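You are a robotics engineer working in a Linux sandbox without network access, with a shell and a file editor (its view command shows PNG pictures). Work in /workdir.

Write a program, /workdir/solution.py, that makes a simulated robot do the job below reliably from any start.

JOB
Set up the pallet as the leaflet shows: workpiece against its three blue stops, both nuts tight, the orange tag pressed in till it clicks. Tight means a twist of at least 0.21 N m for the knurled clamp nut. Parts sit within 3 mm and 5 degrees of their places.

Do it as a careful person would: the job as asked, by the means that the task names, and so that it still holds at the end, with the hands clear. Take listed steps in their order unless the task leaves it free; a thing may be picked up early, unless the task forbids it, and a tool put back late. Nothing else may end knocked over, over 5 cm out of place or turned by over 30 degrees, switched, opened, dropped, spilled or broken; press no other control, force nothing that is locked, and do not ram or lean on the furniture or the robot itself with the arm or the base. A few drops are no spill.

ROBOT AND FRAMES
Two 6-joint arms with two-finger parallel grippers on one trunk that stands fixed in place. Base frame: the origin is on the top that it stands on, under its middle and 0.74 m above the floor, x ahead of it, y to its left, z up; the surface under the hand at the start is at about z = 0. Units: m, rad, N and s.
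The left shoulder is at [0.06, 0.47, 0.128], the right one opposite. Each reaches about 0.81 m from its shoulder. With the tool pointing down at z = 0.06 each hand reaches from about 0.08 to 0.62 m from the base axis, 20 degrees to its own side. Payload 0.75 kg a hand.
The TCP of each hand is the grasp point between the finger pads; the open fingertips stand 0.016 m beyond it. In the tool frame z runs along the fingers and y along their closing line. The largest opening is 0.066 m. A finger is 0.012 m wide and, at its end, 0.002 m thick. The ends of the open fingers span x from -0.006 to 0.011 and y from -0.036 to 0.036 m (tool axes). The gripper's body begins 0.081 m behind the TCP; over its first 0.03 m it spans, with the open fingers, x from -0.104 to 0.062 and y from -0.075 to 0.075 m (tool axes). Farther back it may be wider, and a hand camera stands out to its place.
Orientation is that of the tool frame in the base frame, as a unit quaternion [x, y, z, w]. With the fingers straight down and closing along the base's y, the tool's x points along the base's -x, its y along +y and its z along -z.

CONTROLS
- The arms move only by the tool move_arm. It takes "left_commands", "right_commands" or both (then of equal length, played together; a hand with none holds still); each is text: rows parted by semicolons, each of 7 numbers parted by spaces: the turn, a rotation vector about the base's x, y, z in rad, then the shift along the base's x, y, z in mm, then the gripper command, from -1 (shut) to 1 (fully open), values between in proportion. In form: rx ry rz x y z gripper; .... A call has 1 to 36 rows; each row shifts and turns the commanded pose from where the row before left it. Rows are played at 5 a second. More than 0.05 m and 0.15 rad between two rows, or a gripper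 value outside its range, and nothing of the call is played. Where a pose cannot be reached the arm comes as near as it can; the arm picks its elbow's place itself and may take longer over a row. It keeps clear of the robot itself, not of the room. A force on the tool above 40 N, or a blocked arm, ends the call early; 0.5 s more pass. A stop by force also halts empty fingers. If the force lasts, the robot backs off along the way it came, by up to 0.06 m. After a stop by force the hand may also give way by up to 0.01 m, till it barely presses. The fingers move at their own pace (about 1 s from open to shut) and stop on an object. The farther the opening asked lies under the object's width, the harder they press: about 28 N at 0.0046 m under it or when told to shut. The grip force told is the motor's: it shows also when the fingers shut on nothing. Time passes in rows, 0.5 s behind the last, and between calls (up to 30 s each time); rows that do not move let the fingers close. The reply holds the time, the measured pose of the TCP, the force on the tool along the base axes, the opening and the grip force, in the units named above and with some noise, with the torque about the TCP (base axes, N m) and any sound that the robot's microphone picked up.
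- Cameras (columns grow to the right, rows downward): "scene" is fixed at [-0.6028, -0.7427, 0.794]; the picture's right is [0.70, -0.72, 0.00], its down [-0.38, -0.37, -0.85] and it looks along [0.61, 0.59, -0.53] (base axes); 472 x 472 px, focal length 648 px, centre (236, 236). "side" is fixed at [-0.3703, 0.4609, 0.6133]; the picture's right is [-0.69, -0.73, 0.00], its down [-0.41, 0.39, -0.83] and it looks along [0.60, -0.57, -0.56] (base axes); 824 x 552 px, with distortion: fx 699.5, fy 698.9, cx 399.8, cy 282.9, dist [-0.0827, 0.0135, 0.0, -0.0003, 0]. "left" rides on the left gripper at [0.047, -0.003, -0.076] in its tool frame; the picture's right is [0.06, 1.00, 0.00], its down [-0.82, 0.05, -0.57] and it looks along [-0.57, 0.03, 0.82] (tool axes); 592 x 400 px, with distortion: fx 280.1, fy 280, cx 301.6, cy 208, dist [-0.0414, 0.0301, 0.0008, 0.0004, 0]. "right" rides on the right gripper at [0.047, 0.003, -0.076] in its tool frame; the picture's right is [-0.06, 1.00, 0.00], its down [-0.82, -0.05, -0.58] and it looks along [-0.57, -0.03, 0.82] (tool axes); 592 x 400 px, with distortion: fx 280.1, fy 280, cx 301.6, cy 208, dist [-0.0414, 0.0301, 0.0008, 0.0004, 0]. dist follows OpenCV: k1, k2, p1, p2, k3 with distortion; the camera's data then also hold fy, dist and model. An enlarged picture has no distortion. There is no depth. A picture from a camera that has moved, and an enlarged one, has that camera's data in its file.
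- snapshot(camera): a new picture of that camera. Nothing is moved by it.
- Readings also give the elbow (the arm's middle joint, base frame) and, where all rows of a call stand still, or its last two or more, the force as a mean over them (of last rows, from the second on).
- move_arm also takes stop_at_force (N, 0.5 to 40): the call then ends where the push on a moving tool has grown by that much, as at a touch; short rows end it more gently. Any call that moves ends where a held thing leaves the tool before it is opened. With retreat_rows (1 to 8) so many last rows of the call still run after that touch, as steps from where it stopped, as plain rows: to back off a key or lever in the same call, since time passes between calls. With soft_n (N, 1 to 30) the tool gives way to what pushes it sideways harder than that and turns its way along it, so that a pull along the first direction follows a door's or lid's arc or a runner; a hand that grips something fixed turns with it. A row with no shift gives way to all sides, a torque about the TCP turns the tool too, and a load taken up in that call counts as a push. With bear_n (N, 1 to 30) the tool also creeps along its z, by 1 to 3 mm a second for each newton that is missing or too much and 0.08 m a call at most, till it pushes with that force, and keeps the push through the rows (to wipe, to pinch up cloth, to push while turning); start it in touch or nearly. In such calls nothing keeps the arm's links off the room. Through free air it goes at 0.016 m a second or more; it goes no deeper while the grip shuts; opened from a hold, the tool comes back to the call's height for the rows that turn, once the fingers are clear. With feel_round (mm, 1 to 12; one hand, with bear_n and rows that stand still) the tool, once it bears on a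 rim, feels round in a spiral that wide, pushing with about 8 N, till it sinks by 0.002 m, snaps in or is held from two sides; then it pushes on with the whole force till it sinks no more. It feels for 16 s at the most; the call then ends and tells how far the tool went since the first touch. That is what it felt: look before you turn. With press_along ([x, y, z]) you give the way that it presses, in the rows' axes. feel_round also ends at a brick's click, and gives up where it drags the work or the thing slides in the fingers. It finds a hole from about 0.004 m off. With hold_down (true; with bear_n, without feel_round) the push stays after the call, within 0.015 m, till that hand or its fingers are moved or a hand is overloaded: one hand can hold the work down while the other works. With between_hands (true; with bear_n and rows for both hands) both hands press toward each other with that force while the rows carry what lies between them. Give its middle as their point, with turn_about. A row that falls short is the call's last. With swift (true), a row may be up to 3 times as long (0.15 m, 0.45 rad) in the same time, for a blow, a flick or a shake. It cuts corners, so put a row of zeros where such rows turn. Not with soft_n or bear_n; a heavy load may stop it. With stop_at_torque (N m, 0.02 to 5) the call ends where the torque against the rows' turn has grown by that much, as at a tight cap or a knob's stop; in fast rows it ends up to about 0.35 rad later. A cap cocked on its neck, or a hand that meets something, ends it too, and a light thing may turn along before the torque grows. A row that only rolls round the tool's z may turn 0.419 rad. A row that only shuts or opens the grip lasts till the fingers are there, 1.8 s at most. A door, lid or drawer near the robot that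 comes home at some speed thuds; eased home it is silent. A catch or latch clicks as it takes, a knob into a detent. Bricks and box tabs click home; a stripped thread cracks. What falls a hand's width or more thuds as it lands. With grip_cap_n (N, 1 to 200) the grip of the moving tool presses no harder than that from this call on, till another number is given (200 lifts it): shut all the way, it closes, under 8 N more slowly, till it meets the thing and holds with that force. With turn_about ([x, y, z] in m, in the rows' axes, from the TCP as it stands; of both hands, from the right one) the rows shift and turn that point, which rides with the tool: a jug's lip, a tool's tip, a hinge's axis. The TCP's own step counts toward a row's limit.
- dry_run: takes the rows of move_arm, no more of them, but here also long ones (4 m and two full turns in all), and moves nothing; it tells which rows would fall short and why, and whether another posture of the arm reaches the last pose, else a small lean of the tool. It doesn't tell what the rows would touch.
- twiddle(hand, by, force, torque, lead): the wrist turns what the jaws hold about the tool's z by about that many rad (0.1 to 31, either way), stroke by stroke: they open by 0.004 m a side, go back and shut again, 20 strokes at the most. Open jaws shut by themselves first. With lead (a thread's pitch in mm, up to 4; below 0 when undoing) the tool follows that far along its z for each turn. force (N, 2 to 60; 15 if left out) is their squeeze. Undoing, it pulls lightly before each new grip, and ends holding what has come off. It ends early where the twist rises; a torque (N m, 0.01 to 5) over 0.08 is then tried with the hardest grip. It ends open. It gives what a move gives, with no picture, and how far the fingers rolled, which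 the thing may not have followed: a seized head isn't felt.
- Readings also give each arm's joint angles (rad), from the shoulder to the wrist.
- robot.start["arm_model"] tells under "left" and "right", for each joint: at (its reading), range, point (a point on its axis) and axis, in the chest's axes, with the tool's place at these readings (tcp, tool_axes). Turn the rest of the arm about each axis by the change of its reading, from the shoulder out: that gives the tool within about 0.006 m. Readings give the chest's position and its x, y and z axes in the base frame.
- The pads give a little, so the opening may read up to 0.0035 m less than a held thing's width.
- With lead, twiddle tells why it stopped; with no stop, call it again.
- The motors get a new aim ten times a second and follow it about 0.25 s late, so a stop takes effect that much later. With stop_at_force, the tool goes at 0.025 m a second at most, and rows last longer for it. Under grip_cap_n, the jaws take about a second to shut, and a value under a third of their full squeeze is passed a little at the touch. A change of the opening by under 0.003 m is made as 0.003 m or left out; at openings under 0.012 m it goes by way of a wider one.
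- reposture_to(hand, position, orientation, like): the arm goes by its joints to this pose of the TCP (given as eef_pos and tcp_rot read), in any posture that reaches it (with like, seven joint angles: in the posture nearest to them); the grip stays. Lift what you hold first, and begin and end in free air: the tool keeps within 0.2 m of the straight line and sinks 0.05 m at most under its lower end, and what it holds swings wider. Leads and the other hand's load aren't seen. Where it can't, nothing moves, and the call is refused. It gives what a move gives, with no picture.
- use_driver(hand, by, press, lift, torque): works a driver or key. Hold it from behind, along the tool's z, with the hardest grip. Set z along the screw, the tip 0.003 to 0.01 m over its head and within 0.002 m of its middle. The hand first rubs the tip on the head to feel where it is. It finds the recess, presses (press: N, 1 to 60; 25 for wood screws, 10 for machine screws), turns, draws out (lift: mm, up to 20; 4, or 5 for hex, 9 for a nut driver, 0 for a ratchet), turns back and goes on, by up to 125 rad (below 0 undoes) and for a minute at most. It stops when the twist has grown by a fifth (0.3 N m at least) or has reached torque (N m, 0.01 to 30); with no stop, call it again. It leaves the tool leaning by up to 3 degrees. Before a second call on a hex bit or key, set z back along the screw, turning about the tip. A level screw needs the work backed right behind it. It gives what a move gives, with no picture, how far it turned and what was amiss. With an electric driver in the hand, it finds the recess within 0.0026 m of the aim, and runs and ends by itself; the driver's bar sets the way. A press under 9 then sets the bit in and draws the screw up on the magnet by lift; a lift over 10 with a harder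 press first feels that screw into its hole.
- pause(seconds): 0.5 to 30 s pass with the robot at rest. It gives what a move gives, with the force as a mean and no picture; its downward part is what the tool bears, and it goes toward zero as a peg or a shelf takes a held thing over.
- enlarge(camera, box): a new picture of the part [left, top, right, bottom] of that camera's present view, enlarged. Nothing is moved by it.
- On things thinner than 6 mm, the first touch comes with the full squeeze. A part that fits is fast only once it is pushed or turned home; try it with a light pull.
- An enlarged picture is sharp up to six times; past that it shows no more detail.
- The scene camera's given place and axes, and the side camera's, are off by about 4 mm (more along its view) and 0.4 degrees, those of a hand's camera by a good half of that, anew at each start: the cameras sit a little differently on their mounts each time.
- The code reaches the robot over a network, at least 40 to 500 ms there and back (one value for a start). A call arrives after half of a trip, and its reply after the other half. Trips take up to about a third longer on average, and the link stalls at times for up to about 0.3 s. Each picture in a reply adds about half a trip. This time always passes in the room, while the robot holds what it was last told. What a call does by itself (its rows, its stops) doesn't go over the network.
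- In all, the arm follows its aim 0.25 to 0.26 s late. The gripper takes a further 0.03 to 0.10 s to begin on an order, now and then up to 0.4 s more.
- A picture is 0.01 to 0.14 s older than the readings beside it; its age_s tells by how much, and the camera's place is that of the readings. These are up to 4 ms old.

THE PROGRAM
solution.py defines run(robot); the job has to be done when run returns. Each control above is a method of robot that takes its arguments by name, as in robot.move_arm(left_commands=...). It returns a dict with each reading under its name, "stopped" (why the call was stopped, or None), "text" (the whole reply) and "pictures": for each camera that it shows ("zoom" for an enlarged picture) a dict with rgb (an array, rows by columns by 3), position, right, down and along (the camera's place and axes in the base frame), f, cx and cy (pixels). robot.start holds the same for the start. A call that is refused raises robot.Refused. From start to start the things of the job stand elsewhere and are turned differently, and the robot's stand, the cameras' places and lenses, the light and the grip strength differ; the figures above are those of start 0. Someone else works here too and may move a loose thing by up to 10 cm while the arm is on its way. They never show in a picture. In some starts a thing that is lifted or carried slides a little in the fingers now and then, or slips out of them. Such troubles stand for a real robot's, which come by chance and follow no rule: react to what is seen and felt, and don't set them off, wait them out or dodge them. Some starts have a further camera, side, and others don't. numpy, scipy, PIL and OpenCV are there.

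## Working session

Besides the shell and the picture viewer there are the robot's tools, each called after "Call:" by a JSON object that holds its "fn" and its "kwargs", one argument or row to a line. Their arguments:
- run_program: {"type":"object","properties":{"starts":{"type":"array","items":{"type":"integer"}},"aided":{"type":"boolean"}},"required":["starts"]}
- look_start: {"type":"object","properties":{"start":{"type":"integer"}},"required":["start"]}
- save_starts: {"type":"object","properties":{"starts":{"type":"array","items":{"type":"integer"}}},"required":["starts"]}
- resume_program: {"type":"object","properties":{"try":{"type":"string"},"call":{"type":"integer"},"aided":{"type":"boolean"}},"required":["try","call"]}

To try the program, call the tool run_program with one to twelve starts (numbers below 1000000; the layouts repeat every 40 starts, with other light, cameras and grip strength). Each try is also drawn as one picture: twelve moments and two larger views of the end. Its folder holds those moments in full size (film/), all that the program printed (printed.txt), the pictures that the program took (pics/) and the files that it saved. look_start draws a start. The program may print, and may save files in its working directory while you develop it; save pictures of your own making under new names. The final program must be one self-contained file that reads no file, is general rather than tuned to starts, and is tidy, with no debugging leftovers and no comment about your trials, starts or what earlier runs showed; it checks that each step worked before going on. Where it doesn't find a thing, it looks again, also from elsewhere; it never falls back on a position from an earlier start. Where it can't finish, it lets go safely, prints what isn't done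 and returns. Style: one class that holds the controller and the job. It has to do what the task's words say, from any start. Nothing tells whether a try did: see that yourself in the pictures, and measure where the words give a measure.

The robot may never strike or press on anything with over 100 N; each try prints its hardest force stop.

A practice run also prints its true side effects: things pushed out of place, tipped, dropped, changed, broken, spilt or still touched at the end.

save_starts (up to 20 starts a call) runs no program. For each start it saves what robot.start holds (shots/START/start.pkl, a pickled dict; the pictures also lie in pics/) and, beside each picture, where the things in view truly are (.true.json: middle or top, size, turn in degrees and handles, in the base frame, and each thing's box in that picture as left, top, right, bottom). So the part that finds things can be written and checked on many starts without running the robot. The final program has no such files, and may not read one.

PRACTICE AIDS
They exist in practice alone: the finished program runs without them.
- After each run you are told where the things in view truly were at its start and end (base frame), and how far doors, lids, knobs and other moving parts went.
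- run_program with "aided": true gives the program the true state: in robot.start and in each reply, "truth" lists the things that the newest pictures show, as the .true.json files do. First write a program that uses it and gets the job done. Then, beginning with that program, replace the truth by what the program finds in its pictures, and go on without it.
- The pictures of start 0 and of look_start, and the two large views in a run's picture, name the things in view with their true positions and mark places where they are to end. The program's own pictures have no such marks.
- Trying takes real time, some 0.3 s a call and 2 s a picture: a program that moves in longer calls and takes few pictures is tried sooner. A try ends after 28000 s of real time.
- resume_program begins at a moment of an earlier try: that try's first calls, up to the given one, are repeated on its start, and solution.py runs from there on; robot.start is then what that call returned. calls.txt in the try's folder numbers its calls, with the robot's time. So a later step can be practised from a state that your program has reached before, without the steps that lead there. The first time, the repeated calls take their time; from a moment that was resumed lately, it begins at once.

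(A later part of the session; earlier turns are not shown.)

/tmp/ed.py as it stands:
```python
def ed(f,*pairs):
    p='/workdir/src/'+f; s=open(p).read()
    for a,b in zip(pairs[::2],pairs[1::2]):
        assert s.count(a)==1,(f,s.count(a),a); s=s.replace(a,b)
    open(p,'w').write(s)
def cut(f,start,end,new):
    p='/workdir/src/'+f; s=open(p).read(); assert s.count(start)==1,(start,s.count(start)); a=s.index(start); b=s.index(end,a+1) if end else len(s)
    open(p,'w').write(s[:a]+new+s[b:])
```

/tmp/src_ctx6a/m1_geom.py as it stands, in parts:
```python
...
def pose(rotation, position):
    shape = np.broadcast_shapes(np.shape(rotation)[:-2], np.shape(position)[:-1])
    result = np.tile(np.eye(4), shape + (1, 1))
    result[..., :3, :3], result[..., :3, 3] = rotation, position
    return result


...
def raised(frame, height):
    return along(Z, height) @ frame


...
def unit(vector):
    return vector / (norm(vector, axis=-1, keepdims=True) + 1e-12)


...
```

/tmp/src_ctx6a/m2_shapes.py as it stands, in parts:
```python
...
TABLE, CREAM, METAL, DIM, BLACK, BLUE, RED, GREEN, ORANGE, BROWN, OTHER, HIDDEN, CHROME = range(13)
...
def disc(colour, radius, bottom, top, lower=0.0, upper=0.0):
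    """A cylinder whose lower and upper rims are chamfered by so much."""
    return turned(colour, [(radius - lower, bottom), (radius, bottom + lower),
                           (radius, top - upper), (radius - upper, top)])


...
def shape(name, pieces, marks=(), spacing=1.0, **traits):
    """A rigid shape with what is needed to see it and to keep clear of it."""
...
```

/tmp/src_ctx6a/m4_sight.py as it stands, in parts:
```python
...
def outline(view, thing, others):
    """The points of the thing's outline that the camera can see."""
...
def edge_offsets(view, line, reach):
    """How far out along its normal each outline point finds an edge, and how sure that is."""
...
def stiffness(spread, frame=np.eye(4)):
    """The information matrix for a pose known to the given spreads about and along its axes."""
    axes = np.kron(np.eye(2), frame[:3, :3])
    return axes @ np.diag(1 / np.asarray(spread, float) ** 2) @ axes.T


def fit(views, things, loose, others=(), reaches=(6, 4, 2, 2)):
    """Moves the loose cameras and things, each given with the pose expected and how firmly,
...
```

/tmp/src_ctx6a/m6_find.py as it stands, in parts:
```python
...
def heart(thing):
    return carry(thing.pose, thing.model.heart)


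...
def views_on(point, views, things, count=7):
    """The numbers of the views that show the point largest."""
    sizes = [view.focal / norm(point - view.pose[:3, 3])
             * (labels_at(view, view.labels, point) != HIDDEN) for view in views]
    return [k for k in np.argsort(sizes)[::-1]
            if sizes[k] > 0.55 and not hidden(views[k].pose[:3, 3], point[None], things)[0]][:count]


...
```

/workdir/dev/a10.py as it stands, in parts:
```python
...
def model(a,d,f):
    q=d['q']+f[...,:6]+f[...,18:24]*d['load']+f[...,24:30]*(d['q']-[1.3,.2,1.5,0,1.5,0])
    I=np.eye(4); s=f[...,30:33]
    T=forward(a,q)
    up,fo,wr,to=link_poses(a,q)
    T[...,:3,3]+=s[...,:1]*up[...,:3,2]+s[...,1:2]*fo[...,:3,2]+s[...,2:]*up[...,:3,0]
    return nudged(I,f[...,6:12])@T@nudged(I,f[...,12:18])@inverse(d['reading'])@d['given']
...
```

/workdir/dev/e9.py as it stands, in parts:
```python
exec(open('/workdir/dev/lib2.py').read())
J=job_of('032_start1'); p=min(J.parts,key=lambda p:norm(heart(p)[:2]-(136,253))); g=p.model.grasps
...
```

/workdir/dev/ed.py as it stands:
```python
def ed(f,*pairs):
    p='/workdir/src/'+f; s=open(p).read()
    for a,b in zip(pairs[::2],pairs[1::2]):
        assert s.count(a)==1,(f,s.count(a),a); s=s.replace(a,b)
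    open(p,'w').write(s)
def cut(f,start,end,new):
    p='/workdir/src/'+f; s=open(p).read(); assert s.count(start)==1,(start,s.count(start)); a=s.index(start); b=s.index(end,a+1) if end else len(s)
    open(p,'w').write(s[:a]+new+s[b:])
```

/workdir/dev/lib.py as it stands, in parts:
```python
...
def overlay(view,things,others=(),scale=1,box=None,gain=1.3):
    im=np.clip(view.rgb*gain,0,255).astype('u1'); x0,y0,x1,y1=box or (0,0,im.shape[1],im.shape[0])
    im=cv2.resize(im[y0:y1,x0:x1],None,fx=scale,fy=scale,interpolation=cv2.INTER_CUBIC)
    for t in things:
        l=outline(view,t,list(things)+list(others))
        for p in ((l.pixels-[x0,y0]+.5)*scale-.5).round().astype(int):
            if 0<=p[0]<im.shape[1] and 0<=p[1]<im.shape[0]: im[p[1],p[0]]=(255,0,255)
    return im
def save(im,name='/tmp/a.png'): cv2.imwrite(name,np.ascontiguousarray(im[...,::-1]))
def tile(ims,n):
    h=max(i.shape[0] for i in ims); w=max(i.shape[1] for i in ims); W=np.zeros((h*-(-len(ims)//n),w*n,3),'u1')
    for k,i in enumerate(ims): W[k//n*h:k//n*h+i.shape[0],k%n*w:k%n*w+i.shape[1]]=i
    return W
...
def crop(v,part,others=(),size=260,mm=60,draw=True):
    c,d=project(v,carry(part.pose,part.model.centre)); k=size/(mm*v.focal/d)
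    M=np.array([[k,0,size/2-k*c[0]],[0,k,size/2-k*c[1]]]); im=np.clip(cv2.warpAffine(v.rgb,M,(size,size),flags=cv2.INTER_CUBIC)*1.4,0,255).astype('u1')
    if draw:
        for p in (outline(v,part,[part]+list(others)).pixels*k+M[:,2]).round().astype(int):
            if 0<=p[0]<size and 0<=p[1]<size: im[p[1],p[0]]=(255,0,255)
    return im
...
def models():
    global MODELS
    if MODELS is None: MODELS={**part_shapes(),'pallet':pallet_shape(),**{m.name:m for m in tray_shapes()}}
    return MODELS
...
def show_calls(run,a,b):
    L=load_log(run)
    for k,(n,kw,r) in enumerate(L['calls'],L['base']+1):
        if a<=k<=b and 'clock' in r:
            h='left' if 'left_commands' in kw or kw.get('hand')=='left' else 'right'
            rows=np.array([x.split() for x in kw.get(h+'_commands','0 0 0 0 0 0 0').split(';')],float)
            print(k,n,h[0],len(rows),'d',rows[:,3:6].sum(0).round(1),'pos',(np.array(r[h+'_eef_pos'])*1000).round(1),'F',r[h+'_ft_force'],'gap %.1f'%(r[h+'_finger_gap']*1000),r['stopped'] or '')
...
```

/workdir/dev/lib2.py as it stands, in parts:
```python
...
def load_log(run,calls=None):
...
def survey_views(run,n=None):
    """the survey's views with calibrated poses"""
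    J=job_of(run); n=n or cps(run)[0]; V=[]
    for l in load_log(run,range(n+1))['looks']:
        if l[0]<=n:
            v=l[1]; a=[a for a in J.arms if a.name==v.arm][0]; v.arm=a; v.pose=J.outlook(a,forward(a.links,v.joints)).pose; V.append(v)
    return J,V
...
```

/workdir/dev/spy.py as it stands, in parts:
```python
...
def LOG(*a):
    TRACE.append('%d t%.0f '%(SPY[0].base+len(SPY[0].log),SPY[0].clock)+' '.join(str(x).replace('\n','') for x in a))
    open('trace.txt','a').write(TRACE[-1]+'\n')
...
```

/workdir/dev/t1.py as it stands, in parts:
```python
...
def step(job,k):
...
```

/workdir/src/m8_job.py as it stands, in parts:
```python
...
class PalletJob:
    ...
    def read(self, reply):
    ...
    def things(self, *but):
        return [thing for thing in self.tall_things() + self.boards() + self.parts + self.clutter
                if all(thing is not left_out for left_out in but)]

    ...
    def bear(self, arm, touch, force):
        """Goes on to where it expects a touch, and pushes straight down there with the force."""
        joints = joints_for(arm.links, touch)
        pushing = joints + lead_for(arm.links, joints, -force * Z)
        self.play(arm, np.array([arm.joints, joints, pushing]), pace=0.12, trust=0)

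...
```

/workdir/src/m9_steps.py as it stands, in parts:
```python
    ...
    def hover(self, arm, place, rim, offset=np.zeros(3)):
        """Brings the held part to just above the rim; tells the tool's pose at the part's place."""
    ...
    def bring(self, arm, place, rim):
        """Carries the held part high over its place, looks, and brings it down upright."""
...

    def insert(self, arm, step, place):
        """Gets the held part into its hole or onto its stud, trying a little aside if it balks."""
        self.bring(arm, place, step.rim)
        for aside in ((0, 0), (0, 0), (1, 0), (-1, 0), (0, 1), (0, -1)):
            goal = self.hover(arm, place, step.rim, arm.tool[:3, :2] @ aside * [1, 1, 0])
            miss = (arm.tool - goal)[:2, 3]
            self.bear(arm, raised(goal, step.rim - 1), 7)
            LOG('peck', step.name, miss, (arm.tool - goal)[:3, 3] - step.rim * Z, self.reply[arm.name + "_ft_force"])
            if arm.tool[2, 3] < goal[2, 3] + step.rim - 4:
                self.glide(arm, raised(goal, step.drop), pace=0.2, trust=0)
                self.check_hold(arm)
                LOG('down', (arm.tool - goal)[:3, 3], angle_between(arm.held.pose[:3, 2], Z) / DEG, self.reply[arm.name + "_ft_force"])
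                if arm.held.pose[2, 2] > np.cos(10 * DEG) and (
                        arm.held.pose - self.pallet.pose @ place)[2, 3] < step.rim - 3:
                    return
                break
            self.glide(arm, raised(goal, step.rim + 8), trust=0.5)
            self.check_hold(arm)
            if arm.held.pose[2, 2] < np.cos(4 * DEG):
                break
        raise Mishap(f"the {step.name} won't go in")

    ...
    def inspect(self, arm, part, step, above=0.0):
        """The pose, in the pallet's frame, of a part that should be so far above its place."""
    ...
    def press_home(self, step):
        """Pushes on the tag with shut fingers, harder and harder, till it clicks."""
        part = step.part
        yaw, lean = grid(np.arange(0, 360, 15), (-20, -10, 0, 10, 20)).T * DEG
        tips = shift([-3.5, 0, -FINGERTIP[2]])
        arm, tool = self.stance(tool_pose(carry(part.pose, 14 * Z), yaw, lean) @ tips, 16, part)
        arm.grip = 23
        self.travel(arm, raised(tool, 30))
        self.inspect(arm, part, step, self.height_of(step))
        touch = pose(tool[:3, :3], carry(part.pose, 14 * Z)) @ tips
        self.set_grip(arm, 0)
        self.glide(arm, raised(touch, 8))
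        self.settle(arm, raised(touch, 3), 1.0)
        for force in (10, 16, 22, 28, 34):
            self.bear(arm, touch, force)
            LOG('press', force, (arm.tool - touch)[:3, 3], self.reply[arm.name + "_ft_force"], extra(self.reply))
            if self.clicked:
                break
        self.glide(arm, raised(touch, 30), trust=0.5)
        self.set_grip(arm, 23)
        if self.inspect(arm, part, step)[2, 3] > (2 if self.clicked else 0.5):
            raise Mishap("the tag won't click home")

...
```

View /tmp/a.png

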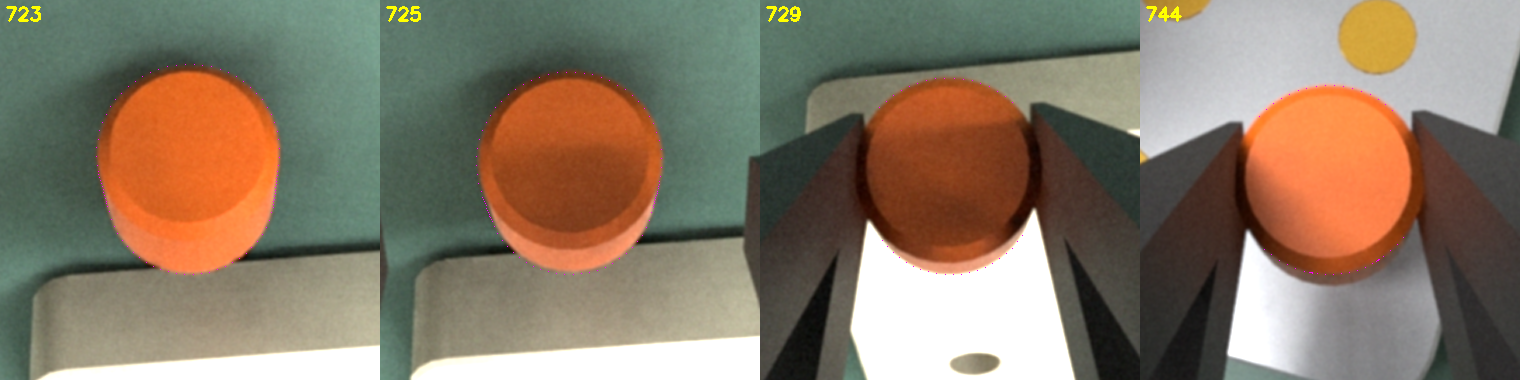

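```bash
cd /workdir; grep -h "found tag" runs/033_start*/trace.txt | cut -c1-90 | head -20; cat > dev/e11.py <<'EOF'
exec(open('/workdir/dev/lib2.py').read())
def tag(r,h,c): return shape('tag',[disc(ORANGE,r,0,h,0.4,c),disc(ORANGE,5,-12,0,.8)],colour=ORANGE,heart=Z*7)
ims=[]
for run in sys.argv[1:]:
    J,V=survey_views(run); p=[p for p in J.parts if p.model.name=='tag'][0]; K=[V[k] for k in views_on(heart(p),V,J.things(p))]
    res=[]
    for r in (9.75,10,10.25):
        for h in (13,14,15,16,17):
            q=Record(model=tag(r,h,1.5),pose=p.pose.copy()); fit(K,[q],[(q,q.pose,stiffness([.01,.01,1e-3,2,2,2],q.pose))],J.things(p),(4,3,2,2))
            e=[]
            for v in K:
                l=outline(v,q,[q]+J.things(p)); 
                if len(l.points): o,s=edge_offsets(v,l,2); e.append(np.c_[np.minimum(abs(o),1.5),l.weights*s])
            e=np.vstack(e); res.append((round(np.average(e[:,0],weights=e[:,1]),3),r,h,round(q.pose[2,3],1)))
    print(run,p.pose[:3,2:].T,sorted(res)[:4])
    k=np.argsort([abs(unit(v.pose[:3,3]-heart(p))@p.pose[:3,2]) for v in K])[0]; ims.append(crop(K[k],p,J.things(p),300,50))
save(tile(ims,5))
EOF
rm -f /tmp/a.png; python3 dev/e11.py 033_start{5,18,7,2,32}
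```

```text
52 t94 found tag [148.97 128.93  28.  ] [ 0. -0.  1.] 0.97 0.81
52 t92 found tag [147.52 129.02  28.  ] [-0. -0.  1.] 0.98 0.68
52 t97 found tag [149.94 126.79  28.  ] [-0. -0.  1.] 0.98 0.81
52 t92 found tag [152.37 128.44  28.  ] [0. 0. 1.] 0.98 0.76
52 t103 found tag [154.56 127.54  28.  ] [-0. -0.  1.] 0.98 0.77
52 t96 found tag [146.84 129.71  28.  ] [-0. -0.  1.] 0.96 0.7
52 t107 found tag [ -5.92 203.9   28.  ] [0. 0. 1.] 0.85 0.79
52 t102 found tag [153.56 126.21  28.  ] [-0. -0.  1.] 0.97 0.86
52 t94 found tag [150.95 127.14  28.  ] [-0.  0.  1.] 0.96 0.81
52 t96 found tag [150.02 129.81  28.  ] [0. 0. 1.] 0.97 0.81
52 t88 found tag [156.31 129.96  28.  ] [ 0. -0.  1.] 0.97 0.75
52 t94 found tag [155.09  95.32  19.  ] [-0. -0.  1.] 0.8 0.82
033_start5 [[  0.     0.     1.  ]
 [150.02 129.81  21.  ]] [(np.float64(0.307), 9.75, 14, np.float64(20.3)), (np.float64(0.309), 9.75, 15, np.float64(19.4)), (np.float64(0.31), 9.75, 16, np.float64(18.4)), (np.float64(0.32), 10, 15, np.float64(19.1))]
033_start18 [[ -0.    -0.     1.  ]
 [154.56 127.54  21.  ]] [(np.float64(0.239), 9.75, 14, np.float64(20.2)), (np.float64(0.243), 9.75, 15, np.float64(19.2)), (np.float64(0.246), 9.75, 16, np.float64(18.2)), (np.float64(0.257), 10, 13, np.float64(20.7))]
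033_start7 [[  0.    -0.     1.  ]
 [156.31 129.96  21.  ]] [(np.float64(0.223), 9.75, 14, np.float64(20.3)), (np.float64(0.232), 9.75, 16, np.float64(18.4)), (np.float64(0.26), 10, 13, np.float64(20.8)), (np.float64(0.267), 10, 14, np.float64(20.3))]
033_start2 [[ -0.    -0.     1.  ]
 [146.84 129.71  21.  ]] [(np.float64(0.323), 9.75, 14, np.float64(19.9)), (np.float64(0.326), 9.75, 15, np.float64(18.9)), (np.float64(0.326), 10, 13, np.float64(20.4)), (np.float64(0.327), 9.75, 17, np.float64(16.9))]
033_start32 [[ -0.    -0.     1.  ]
 [153.56 126.21  21.  ]] [(np.float64(0.249), 10, 16, np.float64(17.8)), (np.float64(0.25), 10, 15, np.float64(18.8)), (np.float64(0.257), 9.75, 14, np.float64(20.0)), (np.float64(0.259), 10, 14, np.float64(20.0))]
```

View /tmp/a.png

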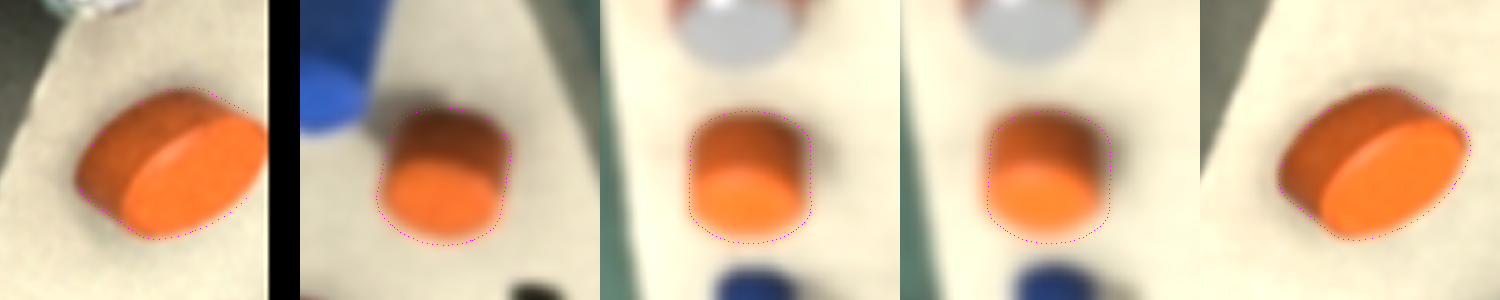

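```bash
cd /workdir; sed -n '/^727 /,/^749 /p' runs/033_start18/trace.txt | grep -v "pallet\|refit" | cut -c1-130; sed -n '/^873 /,/^1193 /p' runs/033_start32/trace.txt | grep "choice\|placing\|peck\|CP\|down\|hold" | awk '$3!="hold" || c++<2' | cut -c1-120 | head -48
```

```text
727 t1245 grip left tag 20 18.599999999999998 28.89207348806
729 t1247 hold [ 0.73 -0.15 18.99] [ 0.17 -0.   -0.99]
729 t1247 placing left 3.1 [[-0.08 -0.98  0.17] [-0.01 -0.17 -0.99]]
731 t1253 hold [ 0.54 -0.14 19.  ] [ 0.17 -0.   -0.99]
743 t1270 peck tag [ 1.08 -0.65] [-0.48  0.98 -6.32] [-0.2, -5.4, 2.3]
745 t1271 hold [ 0.78 -0.19 18.81] [ 0.17  0.   -0.99]
745 t1271 down [0.18 0.4  0.78] 0.5331455940579909 [-0.4, -3.1, 5.5]
746 t1274 !! heard: snap
880 t1399 hold [ 0.15 -0.2  20.48] [ 0.17  0.   -0.99]
880 t1399 placing right 1.0 [[ 0.76  0.63  0.17] [ 0.13  0.11 -0.99]]
883 t1410 hold [ 0.04 -0.2  20.59] [ 0.17  0.   -0.99]
894 t1425 peck tag [-0.18 -0.37] [-0.4  -1.95 -2.96] [0.0, 2.6, 4.3]
901 t1433 peck tag [0.14 0.39] [-0.78 -1.06 -3.25] [2.3, 2.7, 5.2]
908 t1441 peck tag [-0.21  0.35] [-1.14 -1.74 -3.54] [1.2, 1.8, 2.9]
916 t1451 peck tag [-0.13  0.27] [-0.52 -0.99 -2.53] [2.8, 2.7, 5.2]
924 t1460 peck tag [ 0.08 -0.48] [-0.9  -0.84 -3.59] [1.6, 3.8, 4.6]
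935 t1474 peck tag [-0.27  0.33] [ 0.14 -1.7  -3.19] [0.6, 4.3, 4.9]
937 t1476 CP mishap the tag won't go in
940 t1480 placing right 1.0 [[-0.85  0.49  0.17] [-0.14  0.08 -0.99]]
953 t1503 peck tag [-0.29 -0.21] [-0.49 -0.97 -2.57] [-1.1, 4.0, 2.8]
961 t1512 peck tag [0.23 0.23] [-0.86 -0.82 -2.91] [-0.3, 2.8, 4.8]
968 t1521 peck tag [0.12 0.27] [-0.07 -0.78 -3.76] [-2.8, 4.4, 1.9]
975 t1529 peck tag [-0.  -0.2] [ 0.96 -0.61 -3.27] [-1.0, 3.7, 4.0]
982 t1538 peck tag [0.05 0.26] [ 0.25 -1.68 -3.96] [-2.0, 0.9, 4.3]
990 t1547 peck tag [-0.27 -0.45] [ 0.36 -1.1  -3.05] [-2.0, 1.8, 4.8]
992 t1549 CP mishap the tag won't go in
995 t1553 placing right 1.0 [[-0.76  0.63  0.16] [-0.13  0.11 -0.99]]
1007 t1569 peck tag [ 0.33 -0.34] [ 1.4  -1.67 -1.39] [0.8, 1.1, 10.3]
1014 t1577 peck tag [-0.07  0.17] [ 1.18 -1.52 -2.19] [-2.2, 2.9, 5.0]
1023 t1588 peck tag [-0.18  0.44] [ 0.59 -1.24 -2.84] [-2.0, 2.3, 3.9]
1030 t1596 peck tag [0.37 0.03] [ 0.11 -2.04 -1.38] [-0.1, 1.5, 12.5]
1037 t1604 peck tag [0.18 0.25] [-0.73 -0.96 -3.01] [-0.4, 1.6, 4.3]
1044 t1612 peck tag [-0.37 -0.37] [-0.06  0.07 -2.57] [-1.0, 3.9, 6.7]
1046 t1614 CP mishap the tag won't go in
1049 t1618 placing right 1.0 [[ 0.63  0.76  0.16] [ 0.11  0.12 -0.99]]
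1065 t1645 peck tag [-0.35  0.07] [-0.29 -1.18 -3.78] [2.6, 3.8, 6.8]
1074 t1656 peck tag [-0.47 -0.08] [-0.05 -1.49 -3.59] [0.1, 1.6, 4.0]
1083 t1667 peck tag [ 0.47 -0.07] [-1.61 -1.85 -3.66] [3.5, 1.6, 5.8]
1089 t1673 peck tag [0.09 0.46] [-0.88 -0.63 -3.03] [1.7, 2.7, 3.7]
1098 t1684 peck tag [ 0.06 -0.38] [-0.85 -0.81 -3.87] [1.2, 2.3, 5.1]
1109 t1698 peck tag [0.49 0.55] [ 0.24 -2.5  -3.07] [0.2, 3.2, 3.1]
1111 t1700 CP mishap the tag won't go in
1114 t1704 placing right 1.0 [[ 0.93  0.34  0.16] [ 0.15  0.06 -0.99]]
1126 t1720 peck tag [ 0.36 -0.11] [-0.62 -0.91 -3.26] [1.5, 3.3, 3.6]
1133 t1729 peck tag [ 0.34 -0.1 ] [-1.14 -1.67 -2.79] [2.7, 1.2, 5.5]
1141 t1738 peck tag [-0.17 -0.04] [-1.11 -1.61 -3.73] [-0.2, 3.3, 2.0]
1148 t1746 peck tag [-0.17 -0.18] [-1.27 -0.37 -2.81] [1.7, 1.4, 4.7]
1155 t1755 peck tag [ 0.12 -0.24] [-0.59 -0.95 -3.12] [1.1, 3.7, 2.5]
1163 t1764 peck tag [-0.28  0.4 ] [-1.02 -1.39 -3.25] [1.5, 3.1, 5.0]
1165 t1766 CP mishap the tag won't go in
1168 t1770 placing right 1.0 [[ 0.49  0.86  0.16] [ 0.08  0.14 -0.99]]
1177 t1782 peck tag [-0.27 -0.38] [-0.42 -1.7  -3.61] [1.2, 2.5, 4.7]
1187 t1794 peck tag [0.09 0.2 ] [-0.42 -0.65 -4.5 ] [1.9, 3.7, 2.7]
1189 t1796 down [-0.02 -0.12  2.33] 0.7274998813737148 [-0.7, -0.4, 1.3]
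```

```bash
cd /workdir; python3 - <<'EOF'
exec(open('dev/ed.py').read())
cut('m9_steps.py',"    def insert(self, arm, step, place):","            if arm.tool[2, 3] < goal[2, 3] + step.rim - 4:",'''    def probe(self, arm, touch):
        """Pushes down lightly from the touch for as long as it gives; tells how deep that went."""
        aim = -1.0
        for _ in range(4):
            before = arm.tool[2, 3]
            self.bear(arm, raised(touch, aim), 7)
            depth = (touch - arm.tool)[2, 3]
            LOG('peck', arm.held.model.name, (arm.tool - touch)[:3, 3], self.reply[arm.name + "_ft_force"])
            if depth > 5.5 or before - arm.tool[2, 3] < 1.2:
                break
            aim = -depth - 0.5
        return depth

    def insert(self, arm, step, place):
        """Gets the held part into its hole or onto its stud, trying a little aside if it balks."""
        self.bring(arm, place, step.rim)
        for aside in ((0, 0), (0, 0), (1, 0), (-1, 0), (0, 1), (0, -1)):
            goal = self.hover(arm, place, step.rim, arm.tool[:3, :2] @ aside * [1, 1, 0])
''')
ed('m9_steps.py',"            if arm.tool[2, 3] < goal[2, 3] + step.rim - 4:","            if self.probe(arm, raised(goal, step.rim)) > min(5.5, step.rim - step.drop - 2):",
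'''        for force in (10, 16, 22, 28, 34):
            self.bear(arm, touch, force)''','''        for force in (16, 22, 28, 34):
            self.bear(arm, touch, force)''',
'''        if self.inspect(arm, part, step)[2, 3] > (2 if self.clicked else 0.5):''','''        if self.inspect(arm, part, step)[2, 3] > 4.5 or not self.clicked:''')
EOF
sed -n '/^52 .*CP/,$p' runs/033_start1/trace.txt | grep -v "pallet\|misfit" | sed -n '/choice/,$p' | awk '$1>98' | cut -c1-150 | head -52
```

```text
100 t172 peck rest pad [-0.02 -0.38] [-0.01  0.02 -7.86] [1.3, -4.0, 2.1]
102 t173 refit rest pad 0.0 -0.41 0 [0. 0. 0. 0. 0. 0.]
104 t173 refit rest pad 0.0 -0.41 0 [0. 0. 0. 0. 0. 0.]
104 t173 putdown [308.15  12.39  32.7 ] 34.26692456238192
105 t179 !! stopped in row 10 (left hand): the held thing left the tool; the commanded pose is now the measured one
105 t179 CP mishap the left arm stopped: stopped in row 10 (left hand): the held thing left the tool; the commanded pose is now the measured one
120 t207 choice left 10.3 [[ 0.    0.17 -0.98] [-0.   -3.97 17.98]] [[ -0.02   0.17  -0.98] [136.37 249.76  29.98]]
123 t218 refit rest pad 0.85 0.67 90 [ 0.03 -0.01  0.    0.02  0.08  0.12]
125 t220 refit rest pad 0.91 0.31 91 [ 0.01  0.    0.   -0.15 -0.03  0.11]
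131 t228 grip left rest pad 20 18.5 27.0
133 t230 refit rest pad 0.85 0.15 44 [ 2.27  0.05 -0.02  0.11 -0.56 -1.22]
133 t230 hold [-0.55  0.06 18.82] [ 0.14 -0.01 -0.99]
133 t230 placing left 2.3 [[ 0.99  0.02  0.14] [ 0.14  0.01 -0.99]]
135 t235 refit rest pad 0.92 0.6 44 [-0.2   0.05  0.   -0.03 -0.02  0.09]
135 t235 hold [-0.56  0.08 18.73] [ 0.15 -0.01 -0.99]
144 t246 !! left hand out of reach, approached as far as the arm can: row 2 (row 2: the arm would meet the robot's body; short by 0.003 m and 0.0 rad)
146 t248 !! left hand out of reach, approached as far as the arm can: row 2 (row 2: the arm would meet the robot's body; short by 0.005 m and 0.0 rad)
147 t249 !! left hand out of reach, approached as far as the arm can: row 2 (row 2: the arm would meet the robot's body; short by 0.005 m and 0.0 rad)
148 t250 !! left hand out of reach, approached as far as the arm can: row 2 (row 2: the arm would meet the robot's body; short by 0.005 m and 0.0 rad)
149 t251 !! left hand out of reach, approached as far as the arm can: row 2 (row 2: the arm would meet the robot's body; short by 0.004 m and 0.0 rad)
150 t252 !! left hand out of reach, approached as far as the arm can: row 2 (row 2: the arm would meet the robot's body; short by 0.005 m and 0.0 rad)
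151 t253 !! left hand out of reach, approached as far as the arm can: row 2 (row 2: the arm would meet the robot's body; short by 0.004 m and 0.0 rad)
152 t254 !! left hand out of reach, approached as far as the arm can: row 3 (row 3: the arm would meet the robot's body; short by 0.004 m and 0.0 rad)
152 t254 peck rest pad [ 0.2  -2.42] [ 0.3  -2.92 13.3 ] [-1.7, 3.6, 17.3]
154 t256 refit rest pad 0.74 0.42 45 [ 0.6  -0.18  0.01 -0.16 -0.02 -0.43]
154 t256 hold [-0.78  0.1  19.13] [ 0.14  0.   -0.99]
160 t264 !! left hand out of reach, approached as far as the arm can: row 2 (row 2: the arm would meet the robot's body; short by 0.004 m and 0.0 rad)
161 t265 !! left hand out of reach, approached as far as the arm can: row 2 (row 2: the arm would meet the robot's body; short by 0.004 m and 0.0 rad)
163 t266 !! left hand out of reach, approached as far as the arm can: row 1 (row 1: the arm would meet the robot's body; short by 0.012 m and 0.017 ra
164 t267 !! left hand out of reach, approached as far as the arm can: row 2 (row 2: the arm would meet the robot's body; short by 0.005 m and 0.0 rad)
165 t268 !! left hand out of reach, approached as far as the arm can: row 2 (row 2: the arm would meet the robot's body; short by 0.005 m and 0.0 rad)
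166 t269 !! left hand out of reach, approached as far as the arm can: row 2 (row 2: the arm would meet the robot's body; short by 0.005 m and 0.0 rad)
167 t270 !! left hand out of reach, approached as far as the arm can: row 2 (row 2: the arm would meet the robot's body; short by 0.005 m and 0.0 rad)
168 t271 !! left hand out of reach, approached as far as the arm can: row 2 (row 2: the arm would meet the robot's body; short by 0.005 m and 0.0 rad)
169 t273 !! left hand out of reach, approached as far as the arm can: row 3 (row 3: the arm would meet the robot's body; short by 0.003 m and 0.0 rad)
169 t273 peck rest pad [ 4.81 -2.15] [ 4.82 -2.15 12.98] [0.8, -1.7, 4.7]
171 t274 refit rest pad 0.92 0.42 43 [ 0.35 -0.25  0.03  0.08  0.11  0.18]
171 t274 hold [-0.67 -0.01 18.96] [ 0.14  0.01 -0.99]
175 t279 !! left hand out of reach, approached as far as the arm can: row 2 (row 2: the arm would meet the robot's body; short by 0.007 m and 0.0 rad)
176 t280 !! left hand out of reach, approached as far as the arm can: row 2 (row 2: the arm would meet the robot's body; short by 0.008 m and 0.0 rad)
177 t281 !! left hand out of reach, approached as far as the arm can: row 2 (row 2: the arm would meet the robot's body; short by 0.005 m and 0.0 rad)
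178 t282 !! left hand out of reach, approached as far as the arm can: row 2 (row 2: the arm would meet the robot's body; short by 0.006 m and 0.0 rad)
180 t284 !! left hand out of reach, approached as far as the arm can: row 2 (row 2: the arm would meet the robot's body; short by 0.008 m and 0.0 rad)
181 t285 !! left hand out of reach, approached as far as the arm can: row 2 (row 2: the arm would meet the robot's body; short by 0.008 m and 0.0 rad)
182 t286 !! left hand out of reach, approached as far as the arm can: row 2 (row 2: the arm would meet the robot's body; short by 0.007 m and 0.0 rad)
183 t287 !! left hand out of reach, approached as far as the arm can: row 2 (row 2: the arm would meet the robot's body; short by 0.008 m and 0.0 rad)
184 t288 !! left hand out of reach, approached as far as the arm can: row 2 (row 2: the arm would meet the robot's body; short by 0.008 m and 0.0 rad)
185 t289 !! left hand out of reach, approached as far as the arm can: row 2 (row 2: the arm would meet the robot's body; short by 0.008 m and 0.0 rad)
186 t290 !! left hand out of reach, approached as far as the arm can: row 3 (row 3: the arm would meet the robot's body; short by 0.004 m and 0.0 rad)
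186 t290 peck rest pad [ 2.53 -4.25] [ 2.95 -4.74 20.72] [0.1, -2.0, -0.4]
188 t292 refit rest pad 0.93 0.38 44 [ 0.09  0.23 -0.01  0.02  0.03  0.42]
188 t292 hold [-0.55 -0.01 18.55] [ 0.14  0.01 -0.99]
```

```bash
cd /workdir; grep -c "robot's body" runs/033_start*/trace.txt | tr '\n' ' '; echo; grep -h "!!" runs/033_start*/trace.txt | grep -v "robot's body\|snap\|left the tool" | cut -d' ' -f4- | sed 's/[0-9.]\+/N/g' | cut -c1-170 | sort | uniq -c | sort -rn | head -12; python3 - <<'EOF'
exec(open('/workdir/dev/lib2.py').read())
L=pickle.load(open('/workdir/runs/033_start1/log.pkl','rb')); r=L['calls'][143][2]; print({k:v for k,v in r.items() if not k.startswith(('left_','right_','text','chest'))})
for k in range(98,105): r=L['calls'][k][2]; print(k+1,L['calls'][k][0],r.get('left_eef_pos'),r.get('left_finger_gap'),r.get('left_ft_force'),L['calls'][k][1].get('box'))
ims=[]
for l in load_log('033_start1',[102,103,104])['looks']:
    if l[0] in (102,103,104): ims.append(cv2.resize(overlay(l[1],[Record(model=models()[n],pose=p) for n,p in l[2] if n in('rest pad',)]),None,fx=.8,fy=.8))
save(tile(ims,3))
EOF
```

```text
runs/033_start1/trace.txt:28 runs/033_start10/trace.txt:7 runs/033_start11/trace.txt:0 runs/033_start17/trace.txt:0 runs/033_start18/trace.txt:0 runs/033_start2/trace.txt:0 runs/033_start23/trace.txt:0 runs/033_start32/trace.txt:0 runs/033_start4/trace.txt:0 runs/033_start5/trace.txt:0 runs/033_start7/trace.txt:0 runs/033_start8/trace.txt:0 
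     20 right hand out of reach, approached as far as the arm can: row N (row N: joint N at its end (N is at the shoulder); short by N m and N rad)
     13 stopped in row N (right hand): the torque grew by the amount asked; the commanded pose is now the measured one
      3 stopped in row N (left hand): the torque grew by the amount asked; the commanded pose is now the measured one
      2 stopped in row N (right hand): the force on the tool passed its limit at N N (the readings are from after the stop); the commanded pose is now the measured one
      2 stopped in row N (left hand): the force on the tool passed its limit at N N (the readings are from after the stop); the commanded pose is now the measured one
      1 left hand out of reach, approached as far as the arm can: row N (row N: the arm is stretched; short by N m and N rad)
{'stopped': None, 'clock': 246.5, 'left hand out of reach, approached as far as the arm can': "row 2 (row 2: the arm would meet the robot's body; short by 0.003 m and 0.0 rad)", "left joints allow a turn about the tool's z of": [1.396, -4.538]}
99 move_arm [0.1402, -0.0206, 0.0574] 0.0185 [1.3, 0.2, 0.4] None
100 move_arm [0.1401, -0.0202, 0.0462] 0.0185 [1.3, -4.0, 2.1] None
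101 move_arm [0.1398, -0.0203, 0.0421] 0.0185 [-0.2, -1.0, 0.6] None
102 enlarge None None None [167, 77, 433, 256]
103 snapshot None None None None
104 enlarge None None None [97, 50, 369, 233]
105 move_arm [0.2012, -0.0176, 0.0519] 0.0 [0.5, -0.7, 1.1] None
```

View /tmp/a.png

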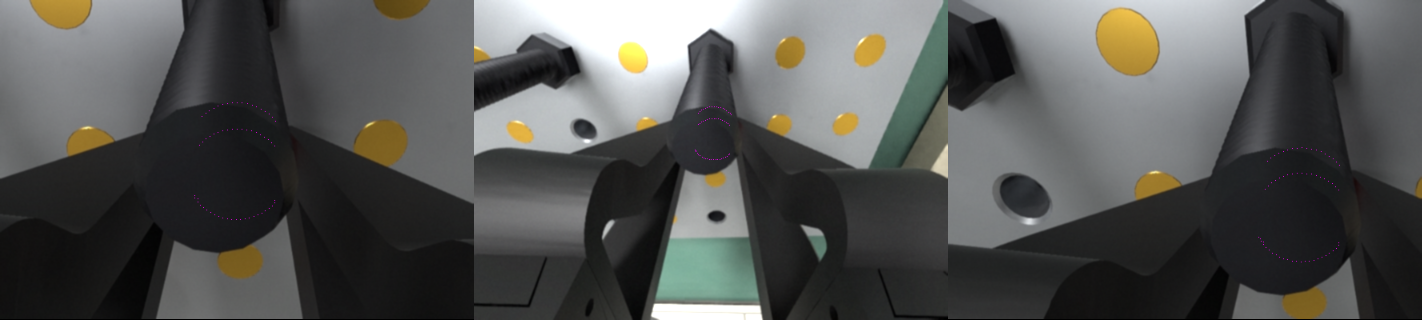

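```bash
cd /workdir; f(){ grep -v "pallet\|misfit\|robot's body" runs/033_start$1/trace.txt | awk -v a=$2 -v b=$3 '$1>=a && $1<=b' | cut -c1-${4:-135}; }; echo == 1; f 1 189 420 | grep -v "refit\|hold" | head -22; echo == 8; f 8 75 138 | head -24
```

```text
== 1
191 t296 placing left 2.5 [[-0.97 -0.19  0.14] [-0.14 -0.02 -0.99]]
210 t327 peck rest pad [ 0.33 -1.81] [ 0.37 -2.47 -0.87] [1.3, 1.1, 36.5]
223 t344 peck rest pad [0.3  0.47] [ 2.08 -0.7  -3.63] [-1.2, -1.2, 12.8]
227 t346 putdown [306.23  28.38  36.66] 35.598739899813566
239 t376 found rest pad [255.76  21.24   8.5 ] [ 0. -0. -1.] 0.83 0.74
239 t376 CP mishap the rest pad has shifted in the fingers
261 t436 found rest pad [255.46  21.14   8.5 ] [ 0. -0. -1.] 0.83 0.65
273 t454 choice right 13.8 [[  0.     0.     1.  ] [  1.41   1.41 -19.5 ]] [[  0.    -0.    -1.  ] [253.46  21.19  33.5 ]]
282 t497 grip right rest pad 10 8.6 26.0
284 t499 handover 7.6 [167.93 -74.97 197.59] [[ 0.    0.   -1.  ] [ 1.    1.73 18.5 ]]
295 t523 grip left rest pad 20 18.5 36.0
299 t532 placing left 1.6 [[-0.99  0.16  0.01] [-0.01 -0.   -1.  ]]
318 t562 !! stopped in row 10 (left hand): the force on the tool passed its limit at 46 N (the readings are from after the stop); the c
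318 t562 CP mishap the left arm stopped: stopped in row 10 (left hand): the force on the tool passed its limit at 46 N (the readings ar
323 t566 putdown [313.86  60.61  28.91] 33.53746074807134
335 t594 found rest pad [317.15  70.98   9.92] [0.29 0.96 0.  ] 0.83 0.63
347 t612 choice right 16.3 [[  0.91   0.24   0.34] [-11.55  -3.1   -9.72]] [[  0.2    0.3   -0.93] [311.44  56.74  21.73]]
355 t635 grip right rest pad 10 8.6 18.301521301113702
357 t637 handover 8.0 [262.34 119.54 149.66] [[-0.   0.  -1. ] [-2.   0.  18.5]]
367 t654 grip left rest pad 20 18.5 31.032324924885707
371 t661 placing left 2.2 [[ 0.99 -0.16 -0.  ] [-0.    0.   -1.  ]]
390 t689 !! stopped in row 10 (left hand): the force on the tool passed its limit at 43 N (the readings are from after the stop); the c
== 8
78 t136 refit rest pad 0.84 0.68 85 [ 0.15 -0.1  -0.    0.05 -0.35  0.87]
78 t136 CP done rest pad
86 t161 found rest pad [107.28  78.43   9.91] [-0.07 -1.   -0.02] 0.81 0.54
95 t185 found rest pad [ 77.77 291.94   8.5 ] [ 0.  0. -1.] 0.85 0.65
95 t185 choice left 15.4 [[  0.48  -0.13   0.87] [ -4.12   1.1  -18.89]] [[  0.25   0.43  -0.87] [ 75.64 288.25  32.89]]
97 t195 refit rest pad 0.89 0.58 85 [-0.   -0.01  0.   -0.1  -0.37 -0.32]
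99 t197 refit rest pad 0.92 0.61 84 [ 0.    0.01  0.    0.43  0.44 -0.4 ]
101 t200 grip left rest pad 10 0.0 26.0
102 t202 CP mishap the rest pad is not in the grip
119 t245 found rest pad [ 84.46 305.31   8.5 ] [ 0.  0. -1.] 0.87 0.72
128 t268 found rest pad [ 84.57 305.42   8.5 ] [ 0.  0. -1.] 0.84 0.73
128 t268 choice left 15.7 [[  0.     0.5    0.87] [ -0.    -4.27 -18.89]] [[ -0.37   0.34  -0.87] [ 87.71 302.53  32.89]]
130 t276 refit rest pad 0.87 0.66 85 [ 0.01 -0.    0.   -0.32  0.14 -0.35]
132 t278 refit rest pad 0.88 0.66 84 [ 0.01  0.    0.   -0.   -0.04 -0.36]
134 t282 grip left rest pad 10 0.0 26.0
135 t283 CP mishap the rest pad is not in the grip
138 t293  1386, in search|    self.add_parts(views)|    ~~~~~~~~~~~~~~^^^^^^^|  File "solution.py", line 1368, in add_parts|    for par
```

```bash
cd /workdir; f(){ grep -v "pallet\|misfit\|robot's body" runs/033_start$1/trace.txt | awk -v a=$2 -v b=$3 '$1>=a && $1<=b' | cut -c1-${4:-135}; }; echo == 23; f 23 100 262 150 | head -42; echo == 11;  f 11 100 420 | grep -v "refit\|hold"| head -16
```

```text
== 23
103 t201 peck rest pad [0.25 0.12] [-0.86 -0.05 -6.21] [2.4, -4.1, 1.6]
105 t203 refit rest pad 0.44 0.23 36 [ 1.17  1.77  0.    1.59 -0.88 -3.16]
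107 t203 refit rest pad 0.43 0.24 33 [ 3.07  4.55 -1.88  0.34 -0.03 -1.63]
107 t203 putdown [137.96 301.15  32.22] 9.765954942916196
119 t236 found rest pad [138.06 300.44  17.5 ] [-0.  0.  1.] 0.78 0.76
119 t236 CP mishap the rest pad has shifted in the fingers
121 t243 choice left 4.3 [[-0.   -0.   -1.  ] [-0.52 -1.93 18.5 ]] [[  0.    -0.    -1.  ] [137.2  298.64  30.5 ]]
123 t248 refit rest pad 0.87 0.61 90 [-0.01 -0.01 -0.    0.41  0.63  0.11]
125 t251 refit rest pad 0.81 0.69 84 [-0.01 -0.    0.    0.32  0.09  0.02]
128 t257 grip left rest pad 20 18.5 36.0
130 t259 refit rest pad 1.0 0.75 34 [-0.03  0.26 -0.   -0.16 -0.01  0.05]
130 t259 hold [ 1.96 -0.15 18.47] [ 0.    0.01 -1.  ]
130 t259 placing left 2.3 [[-0.83  0.56  0.  ] [ 0.    0.01 -1.  ]]
132 t263 refit rest pad 0.94 0.46 34 [-0.05 -0.19 -0.   -0.24  0.16  0.67]
132 t263 hold [ 2.26 -0.15 17.81] [ 0.  0. -1.]
142 t277 peck rest pad [-0.34  0.08] [-0.34  0.29 -5.16] [1.4, -2.7, 2.2]
144 t279 refit rest pad 0.42 0.18 35 [ 1.27  2.04 -0.    1.33 -0.86 -2.77]
146 t279 refit rest pad 0.42 0.21 35 [ 2.43  4.84  0.02  0.11 -0.21 -1.33]
146 t279 putdown [128.02 305.37  31.88] 12.861151789803827
158 t309 found rest pad [126.43 305.02  17.5 ] [-0.  0.  1.] 0.7 0.68
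158 t309 CP mishap the rest pad has shifted in the fingers
160 t318 choice left 4.4 [[ 0.    0.   -1.  ] [ 1.93  0.52 18.5 ]] [[  0.    -0.    -1.  ] [124.79 306.15  30.5 ]]
162 t326 refit rest pad 0.89 0.6 89 [ 0.01 -0.   -0.    0.82 -0.79  0.18]
164 t329 refit rest pad 0.89 0.54 78 [ 0.    0.02 -0.    0.15 -0.08  0.2 ]
166 t333 grip left rest pad 20 18.2 36.0
168 t335 refit rest pad 0.91 0.54 35 [ 0.38  0.42 -0.   -0.28  0.26  0.28]
168 t335 hold [ 2.98 -0.05 16.47] [ 0.01 -0.   -1.  ]
168 t335 handover 25.0 [206.78  -6.22 147.49] [[ -0.22   0.84   0.5 ] [  2.95 -11.   -11.77]]
170 t343 refit rest pad 0.95 0.42 34 [ 0.06  0.11 -0.19 -0.37  0.35  0.16]
170 t343 hold [ 3.3  -0.14 16.05] [ 0.  0. -1.]
172 t351 refit rest pad 0.87 0.36 66 [ 0.89  0.11 -0.02 -1.12 -1.52 -1.28]
174 t353 refit rest pad 0.86 0.33 64 [-0.23 -0.08  0.09 -0.14  0.37  0.22]
176 t357 grip right rest pad 10 8.3 20.113938542943316
180 t364 refit rest pad 0.98 0.3 20 [-0.27  0.09 -0.21  0.25 -2.13 -0.06]
180 t364 hold [-2.74 -0.41 14.17] [-0.86 -0.    0.51]
180 t364 handover 8.6 [167.81  64.26 145.68] [[ 0.    0.   -1.  ] [ 1.93  0.52 18.5 ]]
183 t369 refit rest pad 0.82 0.29 19 [ 0.17 -0.11  0.23  0.23 -3.78 -1.37]
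183 t369 hold [-0.13 -0.32 11.11] [-0.86 -0.    0.51]
185 t373 refit rest pad 0.96 0.47 94 [-0.26  0.03 -0.17 -0.03  6.88  3.01]
187 t376 refit rest pad 0.92 0.57 81 [-0.07  0.04 -0.1   0.28 -0.27  0.16]
189 t380 grip left rest pad 20 18.2 27.0
193 t390 refit rest pad 0.92 0.49 36 [ 0.05  0.03 -0.02 -0.08 -0.09  0.03]
== 11
100 t174 down [ 0.21 -0.06  1.25] 3.614856309278396 [-0.5, 0.2, 0.3]
104 t178 CP done rest pad
112 t212 found rest pad [245.04  46.79   8.5 ] [-0.  0. -1.] 0.88 0.73
112 t212 choice left 13.5 [[  0.    0.    1. ] [  0.    2.  -19.5]] [[ -0.     0.    -1.  ] [243.04  46.87  33.5 ]]
119 t252 grip left rest pad 10 8.6 26.0
121 t254 handover 8.1 [127.58 -57.02 181.45] [[-0.    0.   -1.  ] [-1.    1.73 18.5 ]]
122 t260 !! heard: thud | stopped in row 12 (left hand): the held thing left the tool; the commanded pose is now the measured one
122 t260 CP mishap the left arm stopped: stopped in row 12 (left hand): the held thing left the tool; the commanded pose is now the mea
135 t282 found rest pad [ 55.52 -12.68  29.06] [-0. -0.  1.] 0.75 0.48
135 t282 CP mishap no way to take what looks like a rest pad
242 t499 CP mishap no rest pad is to be seen
261 t539 CP mishap no clear way for the right arm
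297 t606 found rest pad [ 55.36 -13.18  29.44] [-0.  0.  1.] 0.73 0.23
297 t606 CP mishap no way to take what looks like a rest pad
406 t837 CP mishap no rest pad is to be seen
```

```bash
cd /workdir; python3 - <<'EOF'
exec(open('/workdir/dev/lib2.py').read())
show_calls('033_start1',303,318)
L=pickle.load(open('/workdir/runs/033_start23/log.pkl','rb'))
for k in range(200,262):
    n,kw,r=L['calls'][k]
    if 'right_commands' in kw and (k>243 or 'out of reach' in r['text']): print(k+1,len(kw['right_commands'].split(';')),r['right_joint angles'],r['right_eef_pos'],[v for a,v in r.items() if 'out of reach' in a])
EOF
grep "CP\|handover\|choice" runs/033_start23/trace.txt | awk '$1>193' | cut -c1-140 | head -8;  grep "CP\|handover\|choice\|found" runs/033_start4/trace.txt | grep -B4 -A7 -m1 "no clear" | cut -c1-140
```

```text
303 move_arm l 5 d [  0.2   0.3 -67.6] pos [142.3 -21.4  70.2] F [-0.4, 2.2, 11.8] gap 18.5 
305 move_arm l 5 d [ -0.6   0.4 -13.1] pos [143.2 -24.   69.9] F [-0.3, 4.0, 21.8] gap 18.5 
306 move_arm l 5 d [-1.1  1.8 -7.5] pos [142.8 -23.6  64.5] F [0.8, 3.5, 22.3] gap 18.5 
307 move_arm l 5 d [-0.9  1.5 -4.1] pos [142.9 -23.6  63.4] F [-1.1, 4.7, 26.0] gap 18.7 
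308 move_arm l 5 d [-0.9  0.3  6.9] pos [142.6 -23.2  63.7] F [0.5, 0.4, 18.1] gap 18.7 
309 move_arm l 5 d [-1.   1.2 -3.5] pos [142.3 -22.9  64.3] F [1.4, 0.7, 20.6] gap 18.7 
310 move_arm l 5 d [ -1.1   2.2 -14. ] pos [142.3 -23.3  62.8] F [1.1, 5.9, 29.3] gap 18.7 
312 move_arm l 5 d [-2.1  2.   3.6] pos [141.3 -22.6  57. ] F [2.1, -4.4, 22.1] gap 17.2 
313 move_arm l 3 d [-1.2  2.2 -1.6] pos [141.1 -22.3  57.1] F [2.2, -4.5, 22.9] gap 17.2 
314 move_arm l 3 d [-1.1  2.  -1.6] pos [140.7 -21.9  57.3] F [3.4, -3.8, 24.4] gap 16.9 
315 move_arm l 3 d [-1.   1.7 -1.6] pos [140.4 -21.4  57.5] F [4.9, -5.3, 24.8] gap 16.9 
316 move_arm l 3 d [-0.9  1.4 -1.6] pos [140.3 -21.7  57.6] F [3.4, -4.9, 26.0] gap 16.9 
317 move_arm l 3 d [-0.8  1.6 -1.7] pos [140.1 -21.4  57.6] F [3.8, -6.2, 25.8] gap 16.9 
318 move_arm l 11 d [ -2.6   8.3 -25.8] pos [141.3 -22.2  57.4] F [-0.1, -0.4, 3.8] gap 16.9 stopped in row 10 (left hand): the force on the tool passed its limit at 46 N (the readings are from after the stop); the commanded pose is now the measured one
259 36 [-1.23, -0.66, 0.0, 1.796, -0.712, 2.169, -1.873] [-0.0129, -0.5869, 0.3671] ['row 9 (row 9: joint 5 at its end (1 is at the shoulder); short by 0.023 m and 0.122 rad)']
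260 4 [-1.688, -0.817, 0.0, 1.944, -0.632, 1.785, -2.368] [-0.0689, -0.5775, 0.345] []
262 12 [-2.269, -0.7, 0.0, 1.815, 0.031, 1.44, -3.053] [-0.0845, -0.6516, 0.3619] ['row 4 (row 4: joint 6 at its end (1 is at the shoulder); short by 0.015 m and 0.105 rad)']
211 t418 CP done rest pad
219 t451 choice left 14.1 [[  0.     0.     1.  ] [  0.52   1.93 -19.5 ]] [[  0.     0.    -1.  ] [107.69 239.48  33.5 ]]
221 t472 CP mishap the rest pad is not where it was
244 t536 choice left 14.4 [[  0.     0.     1.  ] [  1.93   0.52 -19.5 ]] [[  0.    -0.    -1.  ] [104.19 242.22  33.5 ]]
256 t576 handover 7.9 [145.82  38.07 209.27] [[ 0.    0.   -1.  ] [ 1.41  1.41 18.5 ]]
260 t589 CP mishap the right arm fell short
262 t593 handover 7.8 [124.05  20.65 208.19] [[ 0.   0.  -1. ] [ 2.   0.  18.5]]
263 t596 CP mishap the right arm fell short
313 t651 CP mishap the left arm stopped: stopped in row 6 (left hand): the held thing left the tool; the commanded pose is now the measured 
327 t674 found stop pin [299.24 206.16   8.08] [ 0.07  1.   -0.01] 0.91 0.86
335 t693 found stop pin [299.52 206.04   7.98] [ 0.07  1.   -0.  ] 0.85 0.81
335 t693 choice left 14.2 [[  0.95  -0.25   0.17] [-11.75   3.15  -7.61]] [[  0.14   0.16  -0.98] [296.25 182.65  20.15]]
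335 t693 CP mishap no clear way for the left arm
338 t706 choice left 14.7 [[  0.95  -0.25   0.17] [-11.75   3.15  -7.61]] [[  0.14   0.16  -0.98] [296.25 182.65  20.15]]
338 t706 CP mishap no clear way for the left arm
340 t712 choice left 13.3 [[  0.95  -0.25   0.17] [-11.75   3.15  -7.61]] [[  0.14   0.16  -0.98] [296.25 182.65  20.15]]
340 t712 CP mishap no clear way for the left arm
342 t718 choice left 15.1 [[  0.95  -0.25   0.17] [-11.75   3.15  -7.61]] [[  0.14   0.16  -0.98] [296.25 182.65  20.15]]
342 t718 CP mishap no clear way for the left arm
344 t725 choice left 16.0 [[  0.95  -0.25   0.17] [-11.75   3.15  -7.61]] [[  0.14   0.16  -0.98] [296.25 182.65  20.15]]
```

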